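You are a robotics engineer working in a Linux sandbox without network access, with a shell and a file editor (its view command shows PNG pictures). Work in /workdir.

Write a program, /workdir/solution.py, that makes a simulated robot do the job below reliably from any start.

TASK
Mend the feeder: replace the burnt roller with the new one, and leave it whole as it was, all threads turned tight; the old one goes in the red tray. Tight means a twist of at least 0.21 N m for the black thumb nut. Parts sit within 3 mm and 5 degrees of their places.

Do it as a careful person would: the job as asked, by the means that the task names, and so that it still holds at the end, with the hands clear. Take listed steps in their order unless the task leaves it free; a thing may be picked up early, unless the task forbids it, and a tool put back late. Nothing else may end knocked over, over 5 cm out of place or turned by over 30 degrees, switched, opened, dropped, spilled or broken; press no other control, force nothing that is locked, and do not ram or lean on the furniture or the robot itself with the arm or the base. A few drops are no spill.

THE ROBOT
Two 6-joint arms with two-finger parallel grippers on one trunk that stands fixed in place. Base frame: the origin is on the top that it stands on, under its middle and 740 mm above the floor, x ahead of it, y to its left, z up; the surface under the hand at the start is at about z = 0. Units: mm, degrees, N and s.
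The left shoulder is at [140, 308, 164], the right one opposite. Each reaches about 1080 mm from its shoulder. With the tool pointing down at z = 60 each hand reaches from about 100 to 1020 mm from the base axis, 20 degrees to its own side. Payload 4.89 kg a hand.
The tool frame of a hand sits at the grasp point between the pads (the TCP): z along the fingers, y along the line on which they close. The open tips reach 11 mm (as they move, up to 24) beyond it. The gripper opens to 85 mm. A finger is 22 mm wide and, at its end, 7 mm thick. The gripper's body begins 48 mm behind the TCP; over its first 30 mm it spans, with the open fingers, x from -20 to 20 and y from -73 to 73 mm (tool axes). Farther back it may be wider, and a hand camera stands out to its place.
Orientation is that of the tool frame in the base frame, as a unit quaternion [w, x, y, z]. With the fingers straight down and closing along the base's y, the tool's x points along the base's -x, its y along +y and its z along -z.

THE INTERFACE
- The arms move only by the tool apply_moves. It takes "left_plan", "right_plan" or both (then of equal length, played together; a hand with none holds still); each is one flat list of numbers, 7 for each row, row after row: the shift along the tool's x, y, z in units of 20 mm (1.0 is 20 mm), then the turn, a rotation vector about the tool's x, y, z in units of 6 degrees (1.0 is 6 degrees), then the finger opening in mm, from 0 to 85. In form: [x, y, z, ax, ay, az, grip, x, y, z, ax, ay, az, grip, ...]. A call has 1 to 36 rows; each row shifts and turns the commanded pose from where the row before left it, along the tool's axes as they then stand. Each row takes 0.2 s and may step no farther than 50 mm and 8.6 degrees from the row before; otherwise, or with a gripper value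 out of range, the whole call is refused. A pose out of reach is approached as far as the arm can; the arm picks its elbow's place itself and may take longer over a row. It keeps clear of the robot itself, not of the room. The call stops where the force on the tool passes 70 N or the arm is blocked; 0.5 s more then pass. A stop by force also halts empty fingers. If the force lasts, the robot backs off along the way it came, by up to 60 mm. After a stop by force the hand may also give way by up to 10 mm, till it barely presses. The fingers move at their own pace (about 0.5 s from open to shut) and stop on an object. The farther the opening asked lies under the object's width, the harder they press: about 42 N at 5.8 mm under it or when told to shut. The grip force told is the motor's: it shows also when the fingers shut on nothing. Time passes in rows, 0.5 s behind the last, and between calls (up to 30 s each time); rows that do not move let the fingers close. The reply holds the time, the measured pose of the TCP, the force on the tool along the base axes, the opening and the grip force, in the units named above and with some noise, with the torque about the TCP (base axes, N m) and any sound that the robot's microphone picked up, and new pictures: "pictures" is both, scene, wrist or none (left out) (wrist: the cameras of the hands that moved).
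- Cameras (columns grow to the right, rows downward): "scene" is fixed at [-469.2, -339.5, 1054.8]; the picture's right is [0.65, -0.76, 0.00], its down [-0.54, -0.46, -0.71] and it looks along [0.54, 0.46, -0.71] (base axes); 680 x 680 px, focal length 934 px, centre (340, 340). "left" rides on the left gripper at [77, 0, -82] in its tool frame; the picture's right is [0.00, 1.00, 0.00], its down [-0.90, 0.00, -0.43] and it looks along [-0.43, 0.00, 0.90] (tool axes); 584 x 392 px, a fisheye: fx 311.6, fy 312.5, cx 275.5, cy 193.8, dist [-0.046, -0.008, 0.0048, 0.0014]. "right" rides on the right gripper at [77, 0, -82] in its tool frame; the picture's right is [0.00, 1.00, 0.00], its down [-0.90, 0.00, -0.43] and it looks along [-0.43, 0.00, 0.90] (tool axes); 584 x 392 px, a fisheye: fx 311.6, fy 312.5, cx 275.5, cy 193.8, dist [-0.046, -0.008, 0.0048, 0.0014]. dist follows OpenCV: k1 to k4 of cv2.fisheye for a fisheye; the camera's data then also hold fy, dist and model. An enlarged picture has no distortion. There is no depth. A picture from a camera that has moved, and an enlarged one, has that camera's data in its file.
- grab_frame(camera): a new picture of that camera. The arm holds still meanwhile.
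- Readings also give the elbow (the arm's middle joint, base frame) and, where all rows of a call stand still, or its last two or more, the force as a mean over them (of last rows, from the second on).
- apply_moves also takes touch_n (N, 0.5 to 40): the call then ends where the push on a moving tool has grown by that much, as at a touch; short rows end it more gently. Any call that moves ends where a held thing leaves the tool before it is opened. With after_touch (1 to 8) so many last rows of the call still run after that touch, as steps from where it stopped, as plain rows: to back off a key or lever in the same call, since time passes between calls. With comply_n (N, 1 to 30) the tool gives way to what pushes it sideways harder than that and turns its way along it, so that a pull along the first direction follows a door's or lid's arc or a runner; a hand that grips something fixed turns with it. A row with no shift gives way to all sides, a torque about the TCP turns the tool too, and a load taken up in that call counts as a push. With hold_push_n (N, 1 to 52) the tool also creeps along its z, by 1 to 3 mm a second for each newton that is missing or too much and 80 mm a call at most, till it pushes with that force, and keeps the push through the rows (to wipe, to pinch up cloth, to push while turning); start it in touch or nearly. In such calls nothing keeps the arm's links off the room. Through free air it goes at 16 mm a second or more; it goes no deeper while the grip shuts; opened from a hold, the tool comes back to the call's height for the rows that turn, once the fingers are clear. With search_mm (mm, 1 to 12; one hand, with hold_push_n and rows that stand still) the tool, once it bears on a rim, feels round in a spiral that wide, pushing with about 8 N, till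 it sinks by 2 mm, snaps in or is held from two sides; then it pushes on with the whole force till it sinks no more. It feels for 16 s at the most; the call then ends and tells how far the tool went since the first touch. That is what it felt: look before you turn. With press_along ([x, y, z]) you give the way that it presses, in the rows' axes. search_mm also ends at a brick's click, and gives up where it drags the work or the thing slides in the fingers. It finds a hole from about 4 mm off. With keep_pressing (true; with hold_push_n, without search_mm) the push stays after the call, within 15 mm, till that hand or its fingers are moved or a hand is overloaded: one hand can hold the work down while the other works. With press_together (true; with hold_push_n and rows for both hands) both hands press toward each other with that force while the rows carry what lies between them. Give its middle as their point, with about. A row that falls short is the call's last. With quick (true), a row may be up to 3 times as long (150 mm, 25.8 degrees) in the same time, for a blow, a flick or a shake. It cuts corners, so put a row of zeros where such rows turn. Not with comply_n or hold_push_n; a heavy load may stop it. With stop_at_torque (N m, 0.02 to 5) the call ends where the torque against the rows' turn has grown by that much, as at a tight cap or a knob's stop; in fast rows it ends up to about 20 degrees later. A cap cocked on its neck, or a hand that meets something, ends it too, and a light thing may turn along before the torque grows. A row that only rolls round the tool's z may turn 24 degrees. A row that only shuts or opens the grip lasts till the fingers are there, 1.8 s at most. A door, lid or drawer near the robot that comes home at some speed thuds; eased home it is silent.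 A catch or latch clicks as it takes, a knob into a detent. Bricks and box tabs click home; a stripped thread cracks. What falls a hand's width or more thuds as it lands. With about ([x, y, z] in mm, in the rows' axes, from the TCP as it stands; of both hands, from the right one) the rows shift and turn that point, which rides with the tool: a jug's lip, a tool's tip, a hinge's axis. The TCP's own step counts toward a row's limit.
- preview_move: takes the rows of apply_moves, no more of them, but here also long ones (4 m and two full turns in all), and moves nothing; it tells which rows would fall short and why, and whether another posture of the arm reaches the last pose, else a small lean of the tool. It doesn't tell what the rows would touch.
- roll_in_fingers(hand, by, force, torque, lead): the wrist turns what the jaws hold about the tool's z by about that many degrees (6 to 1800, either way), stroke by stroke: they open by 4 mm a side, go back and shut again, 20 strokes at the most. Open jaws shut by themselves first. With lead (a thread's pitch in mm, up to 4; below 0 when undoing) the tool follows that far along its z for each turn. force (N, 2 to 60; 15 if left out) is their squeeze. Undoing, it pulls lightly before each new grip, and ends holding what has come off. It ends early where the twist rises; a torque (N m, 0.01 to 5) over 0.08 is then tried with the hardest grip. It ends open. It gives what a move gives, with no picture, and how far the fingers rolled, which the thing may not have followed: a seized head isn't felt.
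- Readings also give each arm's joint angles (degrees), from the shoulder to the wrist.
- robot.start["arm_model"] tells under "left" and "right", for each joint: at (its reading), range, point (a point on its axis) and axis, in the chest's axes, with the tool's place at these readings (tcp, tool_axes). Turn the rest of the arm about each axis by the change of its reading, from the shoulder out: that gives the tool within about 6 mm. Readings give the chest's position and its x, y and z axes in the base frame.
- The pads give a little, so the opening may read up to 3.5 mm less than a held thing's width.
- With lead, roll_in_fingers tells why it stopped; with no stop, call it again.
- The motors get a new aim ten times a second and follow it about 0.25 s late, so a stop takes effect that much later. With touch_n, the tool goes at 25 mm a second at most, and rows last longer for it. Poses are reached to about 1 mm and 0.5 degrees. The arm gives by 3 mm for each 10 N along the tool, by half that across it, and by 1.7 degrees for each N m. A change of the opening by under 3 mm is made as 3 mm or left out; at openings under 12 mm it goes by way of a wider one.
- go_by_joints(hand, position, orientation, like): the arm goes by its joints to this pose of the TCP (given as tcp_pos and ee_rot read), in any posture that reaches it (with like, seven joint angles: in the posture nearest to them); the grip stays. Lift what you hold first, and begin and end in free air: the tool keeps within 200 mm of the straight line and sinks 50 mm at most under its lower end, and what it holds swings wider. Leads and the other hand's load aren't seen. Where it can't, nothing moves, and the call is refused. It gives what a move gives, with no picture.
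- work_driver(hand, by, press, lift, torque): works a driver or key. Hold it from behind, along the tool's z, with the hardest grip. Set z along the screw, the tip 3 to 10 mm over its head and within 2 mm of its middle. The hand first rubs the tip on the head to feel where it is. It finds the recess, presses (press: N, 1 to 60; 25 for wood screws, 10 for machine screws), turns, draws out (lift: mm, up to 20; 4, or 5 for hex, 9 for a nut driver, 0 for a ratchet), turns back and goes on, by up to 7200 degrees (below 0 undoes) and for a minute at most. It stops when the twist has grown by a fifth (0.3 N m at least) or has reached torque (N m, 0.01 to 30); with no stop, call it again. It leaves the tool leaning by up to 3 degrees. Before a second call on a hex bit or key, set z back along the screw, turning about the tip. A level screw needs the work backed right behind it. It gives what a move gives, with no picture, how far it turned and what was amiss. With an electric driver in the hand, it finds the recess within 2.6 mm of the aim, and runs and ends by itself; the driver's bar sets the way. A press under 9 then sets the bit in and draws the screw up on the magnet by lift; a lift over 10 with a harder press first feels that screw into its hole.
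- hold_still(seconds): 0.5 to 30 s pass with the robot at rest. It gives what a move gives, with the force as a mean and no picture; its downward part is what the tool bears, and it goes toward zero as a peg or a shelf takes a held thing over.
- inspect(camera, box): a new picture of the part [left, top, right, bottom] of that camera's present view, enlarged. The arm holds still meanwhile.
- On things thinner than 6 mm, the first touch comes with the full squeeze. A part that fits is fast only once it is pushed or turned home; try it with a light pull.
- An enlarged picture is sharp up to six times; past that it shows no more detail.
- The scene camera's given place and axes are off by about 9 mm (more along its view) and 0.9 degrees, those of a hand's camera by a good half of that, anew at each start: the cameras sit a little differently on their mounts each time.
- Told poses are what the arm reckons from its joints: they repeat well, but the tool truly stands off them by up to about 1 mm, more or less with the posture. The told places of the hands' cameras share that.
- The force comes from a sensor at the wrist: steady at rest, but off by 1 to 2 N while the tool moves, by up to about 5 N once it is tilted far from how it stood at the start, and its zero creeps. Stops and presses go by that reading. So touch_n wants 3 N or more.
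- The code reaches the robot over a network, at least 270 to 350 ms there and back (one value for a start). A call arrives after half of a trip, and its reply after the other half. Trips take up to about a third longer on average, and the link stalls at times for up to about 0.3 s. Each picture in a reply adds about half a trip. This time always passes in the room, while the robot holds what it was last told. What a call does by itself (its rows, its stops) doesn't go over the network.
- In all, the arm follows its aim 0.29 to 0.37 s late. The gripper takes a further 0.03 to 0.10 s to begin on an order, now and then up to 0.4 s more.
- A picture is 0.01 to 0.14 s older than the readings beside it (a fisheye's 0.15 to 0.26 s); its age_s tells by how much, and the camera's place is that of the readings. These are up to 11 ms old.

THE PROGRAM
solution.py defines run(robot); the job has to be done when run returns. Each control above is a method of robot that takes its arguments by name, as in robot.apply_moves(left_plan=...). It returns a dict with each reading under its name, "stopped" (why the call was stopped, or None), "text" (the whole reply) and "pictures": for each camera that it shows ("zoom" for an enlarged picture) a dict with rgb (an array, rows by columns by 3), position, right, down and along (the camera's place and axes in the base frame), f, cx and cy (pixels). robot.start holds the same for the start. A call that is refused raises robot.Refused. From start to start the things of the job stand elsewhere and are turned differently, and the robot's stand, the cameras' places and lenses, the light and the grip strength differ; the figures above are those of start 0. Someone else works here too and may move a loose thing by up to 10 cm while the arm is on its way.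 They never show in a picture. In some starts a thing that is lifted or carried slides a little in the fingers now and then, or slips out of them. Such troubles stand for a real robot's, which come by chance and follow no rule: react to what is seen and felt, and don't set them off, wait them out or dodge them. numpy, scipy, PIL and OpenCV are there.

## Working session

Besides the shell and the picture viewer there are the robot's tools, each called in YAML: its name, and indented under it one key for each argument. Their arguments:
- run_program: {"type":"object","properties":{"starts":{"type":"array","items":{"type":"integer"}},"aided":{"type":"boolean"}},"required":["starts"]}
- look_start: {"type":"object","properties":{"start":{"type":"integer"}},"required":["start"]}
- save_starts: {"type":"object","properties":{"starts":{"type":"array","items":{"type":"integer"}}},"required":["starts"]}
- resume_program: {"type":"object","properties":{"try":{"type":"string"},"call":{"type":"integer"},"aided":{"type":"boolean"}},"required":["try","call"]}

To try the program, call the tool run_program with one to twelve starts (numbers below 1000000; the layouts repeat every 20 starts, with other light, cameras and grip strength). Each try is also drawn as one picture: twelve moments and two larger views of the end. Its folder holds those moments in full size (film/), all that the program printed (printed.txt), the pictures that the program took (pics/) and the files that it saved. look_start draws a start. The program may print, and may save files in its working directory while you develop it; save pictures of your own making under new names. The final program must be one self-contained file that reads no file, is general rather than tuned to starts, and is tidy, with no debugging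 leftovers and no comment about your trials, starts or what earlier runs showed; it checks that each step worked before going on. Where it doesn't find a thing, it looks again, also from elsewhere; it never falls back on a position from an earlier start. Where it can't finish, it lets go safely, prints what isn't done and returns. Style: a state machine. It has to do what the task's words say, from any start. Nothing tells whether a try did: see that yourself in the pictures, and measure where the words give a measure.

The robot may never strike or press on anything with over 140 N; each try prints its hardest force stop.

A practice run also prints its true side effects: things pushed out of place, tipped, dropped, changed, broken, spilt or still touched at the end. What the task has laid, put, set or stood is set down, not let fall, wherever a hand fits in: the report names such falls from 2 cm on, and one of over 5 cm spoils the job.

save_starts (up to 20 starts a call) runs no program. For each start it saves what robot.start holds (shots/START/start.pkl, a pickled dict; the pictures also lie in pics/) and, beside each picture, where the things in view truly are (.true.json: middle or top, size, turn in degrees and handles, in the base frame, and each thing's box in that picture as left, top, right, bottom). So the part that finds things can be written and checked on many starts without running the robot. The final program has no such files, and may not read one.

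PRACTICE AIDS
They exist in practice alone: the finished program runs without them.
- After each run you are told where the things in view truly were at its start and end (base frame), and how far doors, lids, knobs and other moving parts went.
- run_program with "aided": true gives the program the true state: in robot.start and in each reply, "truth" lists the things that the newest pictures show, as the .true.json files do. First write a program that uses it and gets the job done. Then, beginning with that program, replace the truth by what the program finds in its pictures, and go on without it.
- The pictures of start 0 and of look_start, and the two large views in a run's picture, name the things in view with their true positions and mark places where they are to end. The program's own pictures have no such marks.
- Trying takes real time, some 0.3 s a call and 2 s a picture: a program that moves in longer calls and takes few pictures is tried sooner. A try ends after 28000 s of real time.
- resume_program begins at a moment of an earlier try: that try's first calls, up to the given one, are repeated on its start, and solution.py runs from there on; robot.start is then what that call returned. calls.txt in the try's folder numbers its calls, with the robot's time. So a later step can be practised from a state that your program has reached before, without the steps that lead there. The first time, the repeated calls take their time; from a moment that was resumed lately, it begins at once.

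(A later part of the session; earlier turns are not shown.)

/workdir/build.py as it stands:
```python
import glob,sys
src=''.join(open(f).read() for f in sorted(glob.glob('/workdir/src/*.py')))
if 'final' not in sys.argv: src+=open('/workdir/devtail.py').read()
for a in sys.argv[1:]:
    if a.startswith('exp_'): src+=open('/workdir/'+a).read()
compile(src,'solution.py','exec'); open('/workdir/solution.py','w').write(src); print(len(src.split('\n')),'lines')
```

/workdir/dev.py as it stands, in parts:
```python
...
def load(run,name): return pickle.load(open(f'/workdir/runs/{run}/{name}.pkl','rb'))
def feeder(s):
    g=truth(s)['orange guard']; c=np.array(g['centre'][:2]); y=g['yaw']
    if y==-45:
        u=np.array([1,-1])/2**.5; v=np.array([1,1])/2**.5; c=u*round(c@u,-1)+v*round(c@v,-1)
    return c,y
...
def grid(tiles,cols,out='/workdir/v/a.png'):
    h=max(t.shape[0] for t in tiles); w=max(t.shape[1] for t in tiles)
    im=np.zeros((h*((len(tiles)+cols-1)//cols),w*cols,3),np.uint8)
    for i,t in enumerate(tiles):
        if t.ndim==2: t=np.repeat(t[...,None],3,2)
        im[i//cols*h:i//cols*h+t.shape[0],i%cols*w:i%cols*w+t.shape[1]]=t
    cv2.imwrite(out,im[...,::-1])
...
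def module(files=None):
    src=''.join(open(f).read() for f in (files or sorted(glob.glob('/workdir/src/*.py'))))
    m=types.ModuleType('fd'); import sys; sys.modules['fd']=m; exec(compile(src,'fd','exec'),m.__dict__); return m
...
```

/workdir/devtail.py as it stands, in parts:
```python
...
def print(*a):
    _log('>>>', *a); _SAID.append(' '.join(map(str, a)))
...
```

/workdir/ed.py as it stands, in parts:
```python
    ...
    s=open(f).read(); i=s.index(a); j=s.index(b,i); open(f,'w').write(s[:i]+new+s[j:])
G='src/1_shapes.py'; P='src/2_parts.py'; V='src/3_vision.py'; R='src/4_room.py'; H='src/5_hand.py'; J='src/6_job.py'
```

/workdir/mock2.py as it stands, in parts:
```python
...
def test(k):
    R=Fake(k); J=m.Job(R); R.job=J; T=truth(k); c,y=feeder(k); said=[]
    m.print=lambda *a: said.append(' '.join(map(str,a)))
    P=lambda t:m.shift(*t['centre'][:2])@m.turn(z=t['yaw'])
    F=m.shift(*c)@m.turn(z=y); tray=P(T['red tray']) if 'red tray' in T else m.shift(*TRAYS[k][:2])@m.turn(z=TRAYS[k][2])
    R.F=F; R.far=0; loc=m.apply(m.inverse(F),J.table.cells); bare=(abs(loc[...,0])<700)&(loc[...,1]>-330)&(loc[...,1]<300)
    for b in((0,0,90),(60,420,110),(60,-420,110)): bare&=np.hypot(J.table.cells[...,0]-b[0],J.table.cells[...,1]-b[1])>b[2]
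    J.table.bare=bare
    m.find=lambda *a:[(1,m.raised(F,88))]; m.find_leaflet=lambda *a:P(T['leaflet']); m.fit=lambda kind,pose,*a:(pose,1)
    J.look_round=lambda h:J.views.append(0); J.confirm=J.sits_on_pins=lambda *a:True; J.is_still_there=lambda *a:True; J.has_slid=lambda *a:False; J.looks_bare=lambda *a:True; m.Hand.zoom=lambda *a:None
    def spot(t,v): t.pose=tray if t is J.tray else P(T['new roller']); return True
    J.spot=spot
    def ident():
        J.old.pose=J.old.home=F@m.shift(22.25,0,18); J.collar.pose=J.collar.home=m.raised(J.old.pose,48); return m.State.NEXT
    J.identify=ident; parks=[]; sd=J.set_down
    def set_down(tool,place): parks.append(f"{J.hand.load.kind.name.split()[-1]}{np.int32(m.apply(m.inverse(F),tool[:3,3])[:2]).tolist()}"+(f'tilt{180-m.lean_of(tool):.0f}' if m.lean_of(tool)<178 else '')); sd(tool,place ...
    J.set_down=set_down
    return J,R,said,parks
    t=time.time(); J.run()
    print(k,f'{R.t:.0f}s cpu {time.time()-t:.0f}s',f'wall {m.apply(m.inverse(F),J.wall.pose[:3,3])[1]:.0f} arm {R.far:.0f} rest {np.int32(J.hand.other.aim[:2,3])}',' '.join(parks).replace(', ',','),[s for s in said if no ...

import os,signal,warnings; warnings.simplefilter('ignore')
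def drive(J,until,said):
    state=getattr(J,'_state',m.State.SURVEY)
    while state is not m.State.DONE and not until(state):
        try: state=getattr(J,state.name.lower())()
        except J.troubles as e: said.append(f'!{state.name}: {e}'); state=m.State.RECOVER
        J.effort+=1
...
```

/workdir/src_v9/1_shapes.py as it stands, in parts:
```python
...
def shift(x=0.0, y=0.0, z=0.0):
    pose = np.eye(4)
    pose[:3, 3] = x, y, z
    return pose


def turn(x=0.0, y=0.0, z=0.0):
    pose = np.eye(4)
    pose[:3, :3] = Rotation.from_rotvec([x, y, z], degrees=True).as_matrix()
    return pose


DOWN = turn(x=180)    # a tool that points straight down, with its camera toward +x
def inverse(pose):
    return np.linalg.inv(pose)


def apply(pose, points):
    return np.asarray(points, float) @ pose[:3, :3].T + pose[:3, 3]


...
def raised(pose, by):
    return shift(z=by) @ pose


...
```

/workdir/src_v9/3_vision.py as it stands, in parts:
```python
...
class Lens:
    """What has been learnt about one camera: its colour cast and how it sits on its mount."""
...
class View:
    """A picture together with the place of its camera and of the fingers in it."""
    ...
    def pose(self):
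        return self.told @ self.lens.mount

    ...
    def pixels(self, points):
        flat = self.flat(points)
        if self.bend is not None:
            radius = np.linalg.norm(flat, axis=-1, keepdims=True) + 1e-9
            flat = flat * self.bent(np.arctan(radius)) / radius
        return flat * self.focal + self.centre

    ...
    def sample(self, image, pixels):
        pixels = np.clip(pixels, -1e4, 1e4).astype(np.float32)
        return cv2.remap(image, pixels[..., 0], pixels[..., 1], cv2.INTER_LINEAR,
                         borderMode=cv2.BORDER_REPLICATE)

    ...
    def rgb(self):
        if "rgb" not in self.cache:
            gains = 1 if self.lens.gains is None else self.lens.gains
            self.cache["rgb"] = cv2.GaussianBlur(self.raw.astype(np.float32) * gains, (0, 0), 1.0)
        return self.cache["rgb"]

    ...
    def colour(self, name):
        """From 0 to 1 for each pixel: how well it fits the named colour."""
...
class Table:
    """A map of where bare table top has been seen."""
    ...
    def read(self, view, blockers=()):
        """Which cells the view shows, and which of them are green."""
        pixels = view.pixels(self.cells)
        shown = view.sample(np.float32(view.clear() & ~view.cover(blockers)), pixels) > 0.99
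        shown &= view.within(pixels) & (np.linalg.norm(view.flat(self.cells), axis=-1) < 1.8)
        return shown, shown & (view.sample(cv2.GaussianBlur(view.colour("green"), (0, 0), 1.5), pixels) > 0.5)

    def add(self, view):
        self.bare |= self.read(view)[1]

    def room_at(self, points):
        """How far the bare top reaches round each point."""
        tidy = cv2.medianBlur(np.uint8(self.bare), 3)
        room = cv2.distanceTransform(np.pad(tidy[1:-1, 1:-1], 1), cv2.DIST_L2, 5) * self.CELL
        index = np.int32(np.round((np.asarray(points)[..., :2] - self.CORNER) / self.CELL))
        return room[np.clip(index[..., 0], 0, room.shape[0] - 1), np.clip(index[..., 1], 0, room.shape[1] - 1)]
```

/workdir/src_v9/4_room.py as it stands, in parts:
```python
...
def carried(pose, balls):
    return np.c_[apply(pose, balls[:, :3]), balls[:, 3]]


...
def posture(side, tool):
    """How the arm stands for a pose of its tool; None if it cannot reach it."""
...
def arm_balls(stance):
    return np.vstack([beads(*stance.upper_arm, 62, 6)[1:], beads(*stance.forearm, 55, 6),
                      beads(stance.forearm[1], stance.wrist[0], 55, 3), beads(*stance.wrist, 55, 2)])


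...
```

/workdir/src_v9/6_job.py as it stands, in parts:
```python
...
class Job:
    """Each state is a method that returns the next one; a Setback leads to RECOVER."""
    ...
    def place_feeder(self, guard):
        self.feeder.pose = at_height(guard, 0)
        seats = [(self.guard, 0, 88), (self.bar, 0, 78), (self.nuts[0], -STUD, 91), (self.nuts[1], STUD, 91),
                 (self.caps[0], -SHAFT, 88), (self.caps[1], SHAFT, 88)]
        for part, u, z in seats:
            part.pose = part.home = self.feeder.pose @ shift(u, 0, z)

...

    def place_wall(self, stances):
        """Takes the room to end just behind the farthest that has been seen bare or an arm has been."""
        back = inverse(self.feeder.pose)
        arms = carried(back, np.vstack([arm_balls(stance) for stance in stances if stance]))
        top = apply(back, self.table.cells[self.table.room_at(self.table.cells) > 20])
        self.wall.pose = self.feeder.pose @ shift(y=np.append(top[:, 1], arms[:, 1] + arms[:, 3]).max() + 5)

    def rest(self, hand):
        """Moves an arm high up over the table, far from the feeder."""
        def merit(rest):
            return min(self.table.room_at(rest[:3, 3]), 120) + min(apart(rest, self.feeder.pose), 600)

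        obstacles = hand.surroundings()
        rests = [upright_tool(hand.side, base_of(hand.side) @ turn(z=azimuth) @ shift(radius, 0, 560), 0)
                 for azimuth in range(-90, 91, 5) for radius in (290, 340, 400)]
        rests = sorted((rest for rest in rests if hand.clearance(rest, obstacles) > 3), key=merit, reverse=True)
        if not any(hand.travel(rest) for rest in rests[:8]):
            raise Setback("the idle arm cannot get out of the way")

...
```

View /workdir/v/a.png

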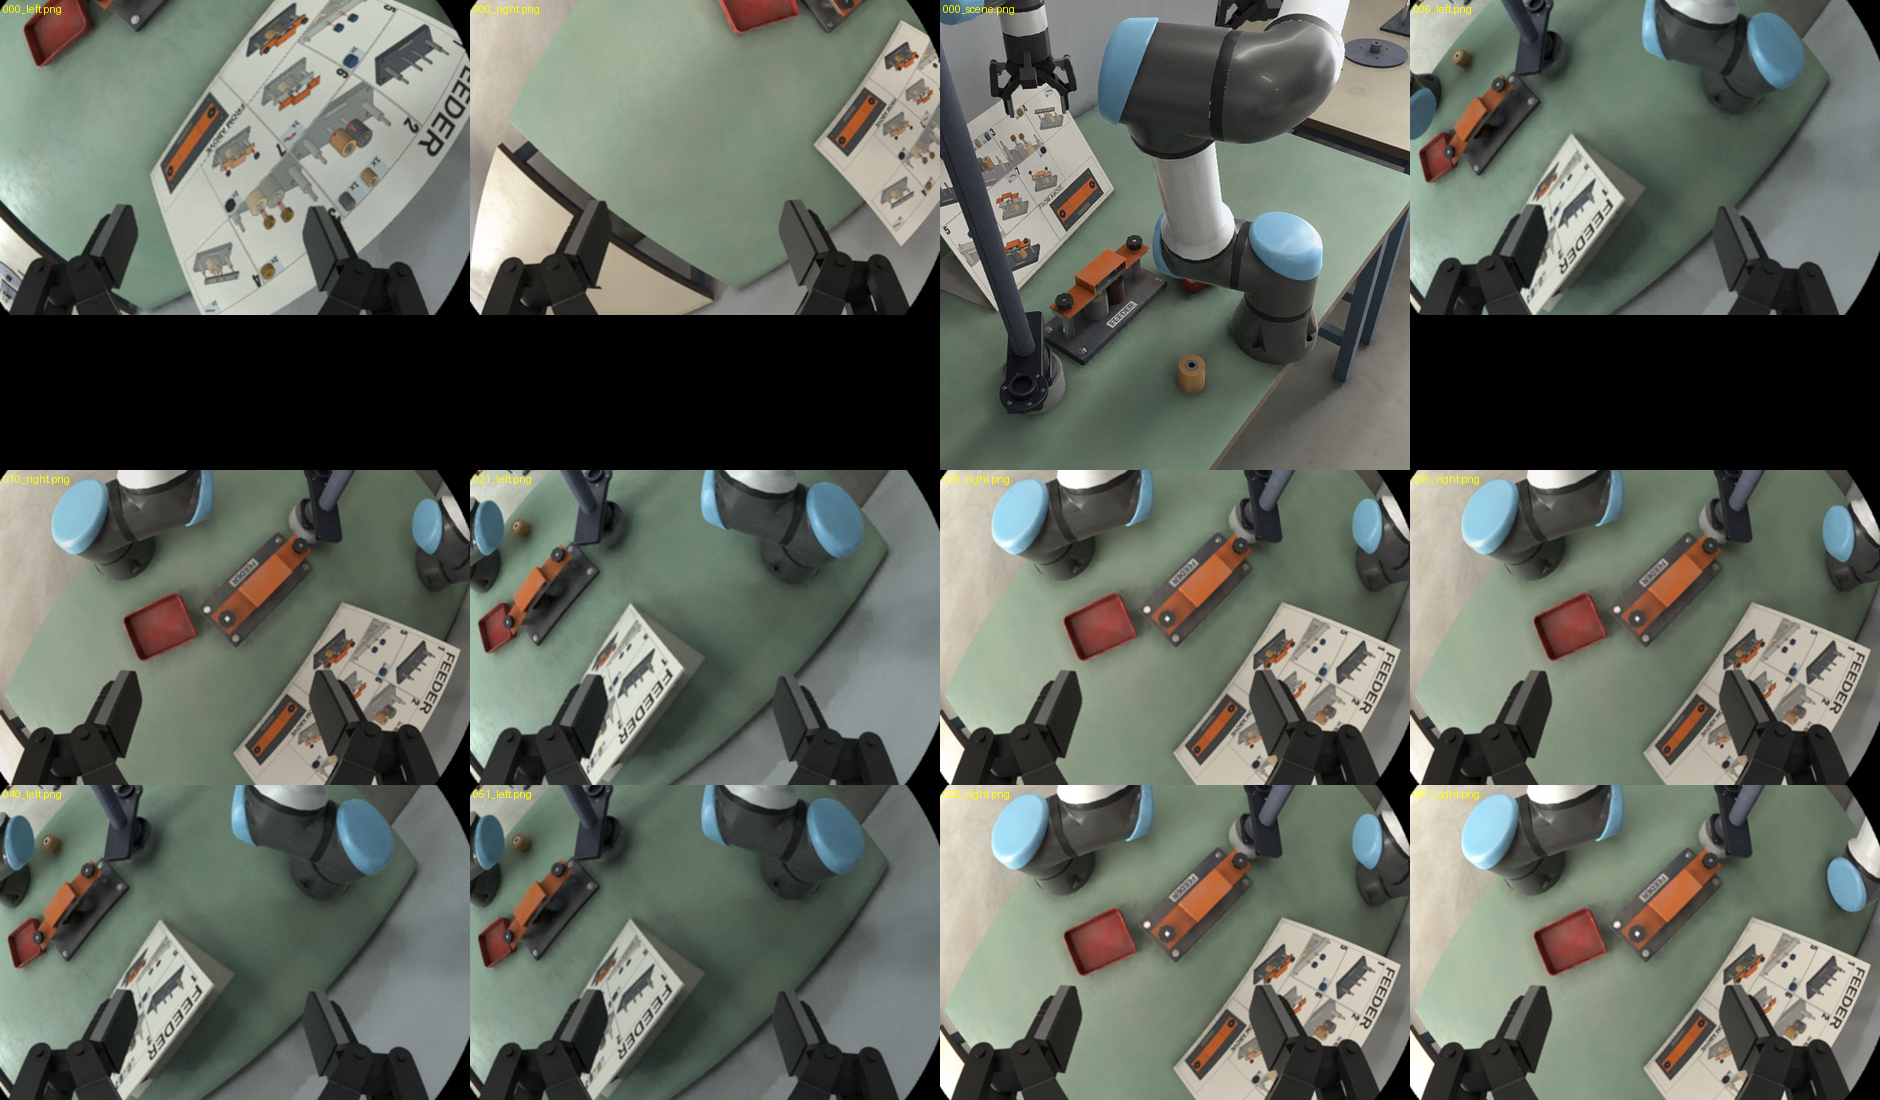

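View /workdir/runs/039_start1118/film.png

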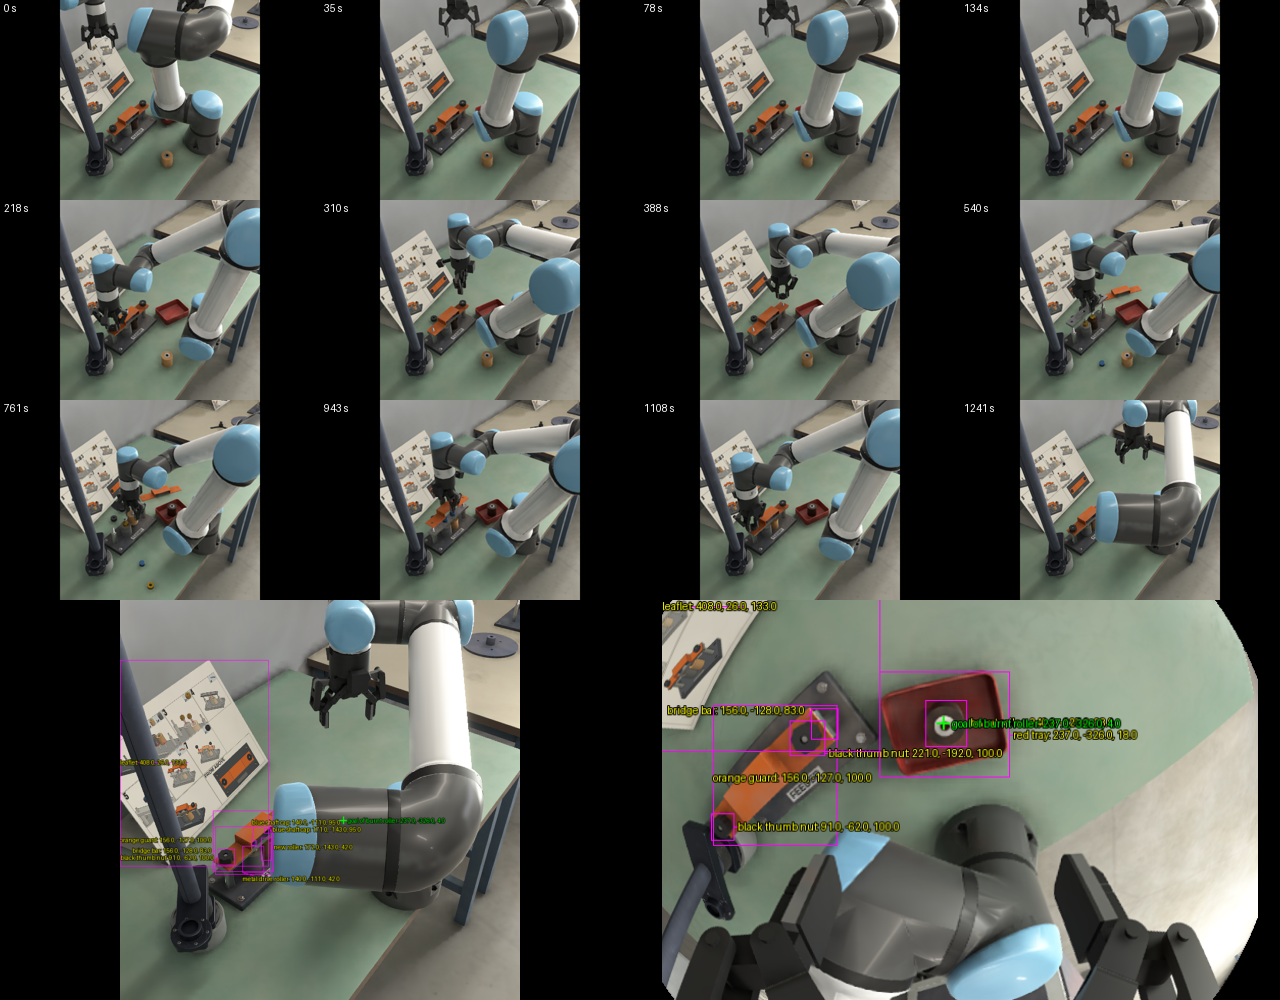

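```bash
cd /workdir && export OMP_NUM_THREADS=1 OPENBLAS_NUM_THREADS=1; cat > t42.py <<'E'
import json,glob,sys,numpy as np
from PIL import Image
from dev import *
m=module()
def pic(f):
    d=json.load(open(f[:-4]+'.json')); d['rgb']=np.array(Image.open(f).convert('RGB')); return d
TOOL=None
def survey(run):
    k=int(run.split('start')[1]); c,y=feeder(k); F=m.shift(*c)@m.turn(z=y)
    if F[:2,1]@F[:2,3]<0: F=F@m.turn(z=180)
    fs=[f for f in sorted(glob.glob(run+'/pics/*.png')) if not f.split('/')[-1].startswith('000')][:2]
    L={h:m.Lens() for h in('left','right')}
    for h in L: m.View(pic(f'{run}/pics/000_{h}.png'),L[h])
    T=m.Table(); vs=[]
    for f in fs:
        h=f.split('_')[-1][:-4]; v=m.View(pic(f),L[h]); v.tool=m.shift(260,200 if h=='left' else -200,410)@m.turn(z=180)@m.DOWN@m.turn(y=25); T.add(v); vs.append(v)
    return F,T,vs,L
if __name__=='__main__':
    rows=[]
    for run in sorted(glob.glob('runs/0[23]*_start*')):
        if len(glob.glob(run+'/pics/*.png'))<20 or int(run[5:8]) not in (24,26,32,33,38,39): continue
        F,T,vs,L=survey(run); loc=m.apply(m.inverse(F),T.cells); top=loc[T.room_at(T.cells)>20]
        ref=F[:2,1]@F[:2,3]
        rows.append((round(top[:,1].max()),run[5:],round(ref),round(np.percentile(top[:,1],99)),[L[h].gains.round(2).tolist() if L[h].gains is not None else None for h in L]))
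        if run.endswith('039_start1118'):
            tiles=[]
            for v in vs:
                im=v.raw.copy(); im[v.colour('green')>.5]//=np.uint8([2,1,2]); tiles.append(im)
            tiles.append(cv2.resize(np.uint8(T.bare)*120+np.uint8(T.room_at(T.cells)>20)*100,None,fx=2.3,fy=2.3,interpolation=0)); grid(tiles,3)
    for r in sorted(rows,key=lambda r:-r[0])[:12]+sorted(rows,key=lambda r:-r[0])[-6:]: print(r)
    print(len(rows),np.percentile([r[0] for r in rows],[0,10,50,90,100]))
E
python3 t42.py
```

```text
(623, '039_start1102', 20, 532, [[0.9300000071525574, 1.0, 1.0199999809265137], [0.9599999785423279, 1.0, 1.0399999618530273]])
(602, '039_start1108', 20, 503, [[0.9800000190734863, 1.0, 1.0399999618530273], [0.949999988079071, 1.0, 1.059999942779541]])
(588, '039_start1118', 20, 517, [[0.9900000095367432, 1.0, 1.0099999904632568], [0.949999988079071, 1.0, 1.0499999523162842]])
(560, '033_start902', 20, 517, [[0.9700000286102295, 1.0, 0.9700000286102295], [0.9900000095367432, 1.0, 0.9599999785423279]])
(560, '038_start1012', 20, 496, [[0.9300000071525574, 1.0, 0.9700000286102295], [0.9800000190734863, 1.0, 0.9900000095367432]])
(546, '024_start509', 20, 503, [[0.9200000166893005, 1.0, 1.0099999904632568], [0.9900000095367432, 1.0, 0.9800000190734863]])
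(532, '038_start1009', 20, 503, [[0.949999988079071, 1.0, 0.9700000286102295], [0.9599999785423279, 1.0, 0.949999988079071]])
(524, '024_start518', 20, 503, [[0.949999988079071, 1.0, 1.0299999713897705], [0.9399999976158142, 1.0, 1.0499999523162842]])
(524, '038_start1018', 20, 496, [[0.9700000286102295, 1.0, 0.9900000095367432], [0.9800000190734863, 1.0, 1.0]])
(524, '039_start1018', 20, 496, [[0.9700000286102295, 1.0, 0.9900000095367432], [0.9800000190734863, 1.0, 1.0]])
(517, '026_start602', 20, 503, [[0.9300000071525574, 1.0, 1.0099999904632568], [0.9399999976158142, 1.0, 1.0199999809265137]])
(517, '026_start618', 20, 510, [[0.9399999976158142, 1.0, 1.0299999713897705], [0.9800000190734863, 1.0, 1.0199999809265137]])
(280, '024_start511', 270, 270, [[0.8899999856948853, 1.0, 1.0800000429153442], [0.8899999856948853, 1.0, 1.0700000524520874]])
(280, '032_start811', 270, 270, [[1.0299999713897705, 1.0, 0.9300000071525574], [1.0199999809265137, 1.0, 0.9599999785423279]])
(280, '033_start919', 270, 270, [[0.9399999976158142, 1.0, 1.059999942779541], [0.9800000190734863, 1.0, 0.9900000095367432]])
(280, '038_start1004', 270, 268, [[0.9100000262260437, 1.0, 1.059999942779541], [0.8999999761581421, 1.0, 1.0399999618530273]])
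(280, '038_start1017', 270, 270, [[0.9399999976158142, 1.0, 1.1100000143051147], [0.9399999976158142, 1.0, 1.0800000429153442]])
(270, '024_start517', 270, 260, [[0.9599999785423279, 1.0, 1.0199999809265137], [0.949999988079071, 1.0, 1.0299999713897705]])
72 [270. 290. 300. 524. 623.]
```

View /workdir/v/a.png

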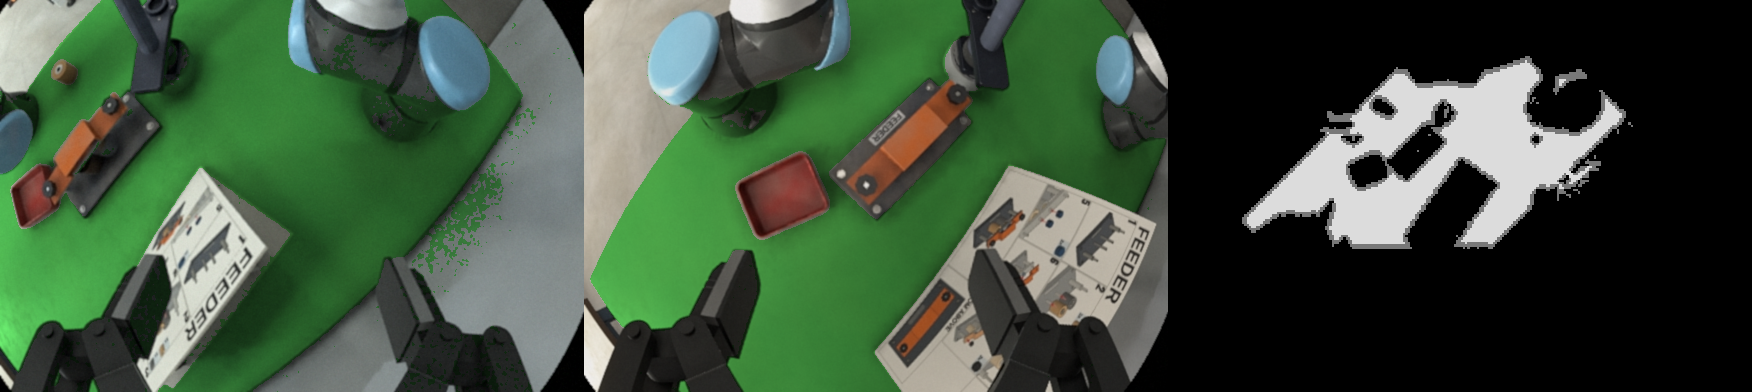

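```bash
cd /workdir && export OMP_NUM_THREADS=1 OPENBLAS_NUM_THREADS=1; cat > t43.py <<'E'
from t42 import *
rows=[]
for run in sorted(glob.glob('runs/0[123]*_start*')):
    if len(glob.glob(run+'/pics/*.png'))<20 or int(run[5:8]) not in (18,21,22,23,24,26,30,31,32,33,38,39): continue
    try: F,T,vs,L=survey(run)
    except Exception as e: continue
    loc=m.apply(m.inverse(F),T.cells); room=T.room_at(T.cells); r=[]
    for th in (20,40,60): r.append(loc[room>th][:,1].max()+th-20)
    for share in (0.5,0.6,0.7):
        S=m.Table()
        for v in vs:
            hue,pur,light=cv2.split(cv2.cvtColor(cv2.GaussianBlur(v.rgb(),(0,0),2),cv2.COLOR_RGB2HSV))
            shown,green=S.read(v); p=v.sample(pur,v.pixels(S.cells))
            S.bare|=green&(p>share*np.median(p[green]))
        rm=S.room_at(S.cells); r.append(loc[rm>20][:,1].max()); r.append(loc[rm>40][:,1].max()+20)
    rows.append((F[:2,1]@F[:2,3]<100,run[5:],np.round(r)))
for diag in (True,False):
    A=np.array([r[2] for r in rows if r[0]==diag]); print(diag,len(A)); print(np.percentile(A,[0,10,50,90,100],axis=0).round())
for r in sorted(rows,key=lambda r:-r[2][0])[:8]: print(r)
E
python3 t43.py
```

```text
True 51
[[496. 495. 494. 496. 495. 496. 495. 496. 495.]
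 [503. 502. 501. 503. 502. 503. 502. 503. 502.]
 [517. 509. 508. 517. 509. 510. 509. 510. 509.]
 [581. 530. 529. 553. 530. 524. 516. 517. 516.]
 [623. 608. 600. 623. 608. 539. 530. 524. 523.]]
False 70
[[270. 270. 270. 270. 270. 270. 270. 270. 270.]
 [280. 280. 280. 280. 280. 280. 280. 280. 280.]
 [290. 290. 290. 290. 290. 290. 290. 290. 290.]
 [300. 300. 300. 300. 300. 300. 300. 300. 300.]
 [320. 320. 310. 320. 320. 320. 320. 320. 310.]]
(np.True_, '039_start1102', array([623., 594., 572., 623., 580., 532., 530., 510., 509.]))
(np.True_, '030_start709', array([609., 608., 600., 609., 608., 539., 516., 510., 509.]))
(np.True_, '039_start1108', array([602., 516., 515., 517., 516., 510., 509., 503., 502.]))
(np.True_, '023_start428', array([595., 509., 508., 510., 509., 510., 509., 503., 502.]))
(np.True_, '039_start1118', array([588., 523., 522., 581., 523., 517., 516., 517., 516.]))
(np.True_, '018_start322', array([581., 566., 564., 560., 544., 510., 509., 503., 502.]))
(np.True_, '022_start402', array([560., 559., 557., 524., 523., 524., 523., 524., 523.]))
(np.True_, '033_start902', array([560., 559., 550., 553., 552., 517., 516., 517., 516.]))
```

```bash
cd /workdir && export OMP_NUM_THREADS=1 OPENBLAS_NUM_THREADS=1; python3 - <<'E'
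def rep(f,old,new):
    s=open(f).read(); assert s.count(old)==1,(f,old); open(f,'w').write(s.replace(old,new))
rep('src/3_vision.py','''    def add(self, view):
        self.bare |= self.read(view)[1]
''','''    def add(self, view, plainly=False):
        """Notes the green cells; plainly leaves out pale ones, such as the top's glow on a wall."""
        green = self.read(view)[1]
        if plainly and green.any():
            _, purity, _ = cv2.split(cv2.cvtColor(cv2.GaussianBlur(view.rgb(), (0, 0), 2), cv2.COLOR_RGB2HSV))
            purity = view.sample(purity, view.pixels(self.cells))
            green &= purity > 0.7 * np.median(purity[green])
        self.bare |= green
''')
s=open('src/6_job.py').read()
a=s.index('    def place_wall(self, stances):'); b=s.index('    def rest(self, hand):')
s=s[:a]+'''    def place_wall(self, stances):
        """Takes the room to end with the top, or short of where an arm was stopped, but behind where one stood."""
        def depth(stance):
            balls = carried(back, arm_balls(stance))
            return (balls[:, 1] + balls[:, 3]).max()

        back, top = inverse(self.feeder.pose), Table()
        for view in self.views:
            top.add(view, plainly=True)
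        edge = apply(back, top.cells[top.room_at(top.cells) > 20])[:, 1].max(initial=0)
        stops = [posture(hand.side, pose) for hand in self.hands for pose in hand.barred]
        end = min([edge - 5] + [depth(stop) - 25 for stop in stops if stop])
        end = max([end] + [depth(stance) + 5 for stance in stances if stance])
        self.wall.pose = self.feeder.pose @ shift(y=end)

'''+s[b:]
open('src/6_job.py','w').write(s)
for f in ('mock.py','mock2.py'):
    s=open(f).read()
    s=s.replace("    J.table.bare=bare\n","""    import os
    V=float(os.environ.get('V',300)) if F[:2,1]@F[:2,3]<100 else 300
    bare=(abs(loc[...,0])<700)&(loc[...,1]>-330)&(loc[...,1]<V)
    for b in((0,0,90),(60,420,110),(60,-420,110)): bare&=np.hypot(J.table.cells[...,0]-b[0],J.table.cells[...,1]-b[1])>b[2]
    J.table.bare=bare; m.Table.add=lambda s,v,plainly=False:setattr(s,'bare',bare)
""")
    open(f,'w').write(s)
E
(V=510 timeout 200 python3 mock.py 18 1 2 6 7 8 9 12 14 > v/m1.txt 2>&1 &); V=300 timeout 200 python3 mock.py 18 1 2 7 9 14 0 5 13 > v/m2.txt 2>&1; sleep 8; cut -c1-60,170-400 v/m1.txt; echo; cut -c1-60,170-400 v/m2.txt
```

```text
18 678s cpu 22s wall 502 arm 497 rest [322 297] nut[12,107] 7,-79]tilt15 roller[422,123]tilt10 ['The burnt roller needs another grip to go into the tray.', 'Tightened a thumb nut to 0.40 N m.', 'Tightened a thumb nut to 0.40 N m.']
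1 609s cpu 14s wall 502 arm 498 rest [322 297] nut[39,121] n a thumb nut to 0.40 N m.', 'Tightened a thumb nut to 0.40 N m.']
2 608s cpu 16s wall 502 arm 497 rest [322 297] nut[-4,121] n a thumb nut to 0.40 N m.', 'Tightened a thumb nut to 0.40 N m.']
6 605s cpu 15s wall 502 arm 497 rest [322 297] nut[11,121] na thumb nut to 0.40 N m.', 'Tightened a thumb nut to 0.40 N m.']
7 617s cpu 14s wall 502 arm 497 rest [322 297] nut[10,107] ned a thumb nut to 0.40 N m.', 'Tightened a thumb nut to 0.40 N m.']
8 609s cpu 14s wall 502 arm 497 rest [322 297] nut[10,107] na thumb nut to 0.40 N m.', 'Tightened a thumb nut to 0.40 N m.']
9 638s cpu 13s wall 502 arm 497 rest [322 297] nut[11,121] n5,-149]tilt20 ['Tightened a thumb nut to 0.40 N m.', 'Tightened a thumb nut to 0.40 N m.']
12 606s cpu 13s wall 502 arm 497 rest [322 297] nut[-3,135] ned a thumb nut to 0.40 N m.', 'Tightened a thumb nut to 0.40 N m.']
14 616s cpu 13s wall 502 arm 497 rest [322 297] nut[10,107] ed a thumb nut to 0.40 N m.', 'Tightened a thumb nut to 0.40 N m.']

18 678s cpu 17s wall 502 arm 497 rest [322 297] nut[12,107] 7,-79]tilt15 roller[422,123]tilt10 ['The burnt roller needs another grip to go into the tray.', 'Tightened a thumb nut to 0.40 N m.', 'Tightened a thumb nut to 0.40 N m.']
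1 609s cpu 18s wall 502 arm 498 rest [322 297] nut[39,121] n a thumb nut to 0.40 N m.', 'Tightened a thumb nut to 0.40 N m.']
2 608s cpu 15s wall 502 arm 497 rest [322 297] nut[-4,121] n a thumb nut to 0.40 N m.', 'Tightened a thumb nut to 0.40 N m.']
7 616s cpu 15s wall 502 arm 497 rest [322 297] nut[10,107] nd a thumb nut to 0.40 N m.', 'Tightened a thumb nut to 0.40 N m.']
9 638s cpu 15s wall 502 arm 497 rest [322 297] nut[11,121] n5,-149]tilt20 ['Tightened a thumb nut to 0.40 N m.', 'Tightened a thumb nut to 0.40 N m.']
14 616s cpu 15s wall 502 arm 497 rest [322 297] nut[10,107] ed a thumb nut to 0.40 N m.', 'Tightened a thumb nut to 0.40 N m.']
0 645s cpu 13s wall 275 arm 253 rest [ 388 -331] nut[-50,110r[334,29]tilt20 ['Tightened a thumb nut to 0.40 N m.', 'Tightened a thumb nut to 0.40 N m.']
5 641s cpu 12s wall 275 arm 263 rest [388 332] nut[-9,110] n2,171]tilt10 ['Tightened a thumb nut to 0.40 N m.', 'Tightened a thumb nut to 0.40 N m.']
13 593s cpu 12s wall 322 arm 317 rest [ 446 -523] nut[-9,150ned a thumb nut to 0.40 N m.', 'Tightened a thumb nut to 0.40 N m.']
```

```bash
cd /workdir && export OMP_NUM_THREADS=1 OPENBLAS_NUM_THREADS=1; sed -i "s/<100 else 300/<100 else 290/" mock.py; (V=545 timeout 200 python3 mock.py 0 3 4 5 10 11 18 > v/m1.txt 2>&1 &); V=545 timeout 200 python3 mock.py 13 15 16 17 19 2 > v/m2.txt 2>&1; sleep 20; cat v/m1.txt v/m2.txt | sed 's/Tightened a thumb nut to 0.40 N m./T/g' | cut -c1-290; cat > t44.py <<'E'
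from t42 import *
class Rb:
    start=pickle.load(open('shots/18/start.pkl','rb')); Refused=Exception
for run in ('039_start1118','039_start1102','039_start1108','030_start709','039_start1018','039_start1104','039_start1116'):
    F,T,vs,L=survey('runs/'+run); J=m.Job(Rb); J.views=vs; J.place_feeder(m.raised(F,88))
    J.place_wall([m.posture(s,m.shift(260,200*s,410)@m.turn(z=180)@m.DOWN@m.turn(y=25)) for s in(1,-1)]); print(run,m.apply(m.inverse(F),J.wall.pose[:3,3])[1].round())
E
python3 t44.py
```

```text
13 593s cpu 10s wall 322 arm 317 rest [ 446 -523] nut[-9,150] nut[90,130] guard[-190,129] cap[-70,109] cap[69,-109] bar[190,-190] collar[150,110] roller[263,25] ['T', 'T']
15 588s cpu 9s wall 363 arm 358 rest [ 446 -523] nut[-9,150] nut[-30,-129] guard[169,130] cap[50,110] cap[50,-110] bar[-190,129] collar[-70,109] roller[180,-120] ['T', 'T']
16 588s cpu 10s wall 347 arm 343 rest [ 446 -523] nut[-9,150] nut[-30,-129] guard[170,149] cap[49,109] cap[29,-109] bar[-170,190] collar[-69,110] roller[159,-119] ['T', 'T']
17 613s cpu 16s wall 351 arm 346 rest [388 331] nut[-29,110] nut[-210,-9] guard[-170,-129] cap[-110,109] cap[-209,90] bar[-290,129] collar[-190,149] roller[252,0] ['T', 'T']
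19 602s cpu 16s wall 340 arm 335 rest [446 523] nut[-9,130] nut[29,-130] guard[-210,-10] cap[-109,150] cap[70,109] bar[-290,49] collar[149,110] roller[250,0] ['T', 'T']
2 608s cpu 16s wall 519 arm 506 rest [332 320] nut[-4,121] nut[94,135] guard[222,64] cap[-216,50] cap[151,107] bar[278,-161] collar[-173,93] roller[109,-123] ['T', 'T']
039_start1118 512.0
039_start1102 505.0
039_start1108 502.0
030_start709 505.0
039_start1018 512.0
039_start1104 285.0
039_start1116 285.0
```

```bash
cd /workdir && sleep 5; cat v/m1.txt | sed 's/Tightened a thumb nut to 0.40 N m./T/g' | cut -c1-290; pgrep -f mock.py; python3 build.py final; awk 'length>120' solution.py | wc -l; diff keep_final_v7.py solution.py; cp solution.py keep_final_v8.py; rm -rf src_v10; cp -r src src_v10
```

```text
0 645s cpu 11s wall 265 arm 253 rest [ 388 -331] nut[-50,110] nut[150,129] guard[249,109] cap[-110,129] cap[-209,130] bar[-290,70] collar[90,-110] roller[227,-113] roller[334,29]tilt20 ['T', 'T']
3 597s cpu 10s wall 265 arm 260 rest [ 400 -420] nut[10,130] nut[69,-130] guard[209,110] cap[-70,130] cap[69,109] bar[309,150] collar[189,30] roller[249,-111] ['T', 'T']
4 602s cpu 13s wall 351 arm 346 rest [399 420] nut[-29,110] nut[-70,-129] guard[-210,-10] cap[-110,110] cap[149,130] bar[-269,190] collar[-130,-110] roller[219,13] ['T', 'T']
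5 639s cpu 17s wall 265 arm 263 rest [388 332] nut[-9,110] nut[-89,130] guard[-210,10] cap[69,110] cap[-109,-129] bar[-330,9] collar[-149,150] roller[269,45] roller[-271,187]tilt10 ['T', 'T']
10 599s cpu 16s wall 350 arm 345 rest [446 523] nut[-9,130] nut[90,129] guard[-210,-10] cap[-110,150] cap[-90,-109] bar[270,129] collar[69,-110] roller[230,-24] ['T', 'T']
11 635s cpu 18s wall 265 arm 205 rest [400 420] nut[-70,-129] nut[-109,150] guard[-210,-9] cap[89,130] cap[-130,-110] bar[-330,-10] collar[190,129] roller[9,-130] roller[236,-27]tilt15 ['The burnt roller needs another grip to go into the tray.', 'T', 'T']
18 678s cpu 22s wall 519 arm 506 rest [332 320] nut[12,107] nut[82,121] guard[280,64] cap[-100,-147] cap[181,22] bar[-199,-274] collar[309,149] roller[422,121] roller[167,-79]tilt15 roller[422,123]tilt10 ['The burnt roller needs another grip to go into the tray.', 'T', 'T']
1921 lines
0
610,611c610,617
<     def add(self, view):
<         self.bare |= self.read(view)[1]
---
>     def add(self, view, plainly=False):
>         """Notes the green cells; plainly leaves out pale ones, such as the top's glow on a wall."""
>         green = self.read(view)[1]
>         if plainly and green.any():
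>             _, purity, _ = cv2.split(cv2.cvtColor(cv2.GaussianBlur(view.rgb(), (0, 0), 2), cv2.COLOR_RGB2HSV))
>             purity = view.sample(purity, view.pixels(self.cells))
>             green &= purity > 0.7 * np.median(purity[green])
>         self.bare |= green
1438,1442c1444,1456
<         """Takes the room to end just behind the farthest that has been seen bare or an arm has been."""
<         back = inverse(self.feeder.pose)
<         arms = carried(back, np.vstack([arm_balls(stance) for stance in stances if stance]))
<         top = apply(back, self.table.cells[self.table.room_at(self.table.cells) > 20])
<         self.wall.pose = self.feeder.pose @ shift(y=np.append(top[:, 1], arms[:, 1] + arms[:, 3]).max() + 5)
---
>         """Takes the room to end with the top, or short of where an arm was stopped, but behind where one stood."""
>         def depth(stance):
>             balls = carried(back, arm_balls(stance))
>             return (balls[:, 1] + balls[:, 3]).max()
> 
>         back, top = inverse(self.feeder.pose), Table()
>         for view in self.views:
>             top.add(view, plainly=True)
>         edge = apply(back, top.cells[top.room_at(top.cells) > 20])[:, 1].max(initial=0)
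>         stops = [posture(hand.side, pose) for hand in self.hands for pose in hand.barred]
>         end = min([edge - 5] + [depth(stop) - 25 for stop in stops if stop])
>         end = max([end] + [depth(stance) + 5 for stance in stances if stance])
>         self.wall.pose = self.feeder.pose @ shift(y=end)
```

```bash
cd /workdir && cmp solution.py keep_final_v8.py && wc -l solution.py && python3 -c "import ast;ast.parse(open('solution.py').read())" && ls runs | tail -14
```

```text
1920 solution.py
038_start1018
038_start1019
039_start1004
039_start1018
039_start1102
039_start1104
039_start1105
039_start1107
039_start1108
039_start1110
039_start1113
039_start1115
039_start1116
039_start1118
```

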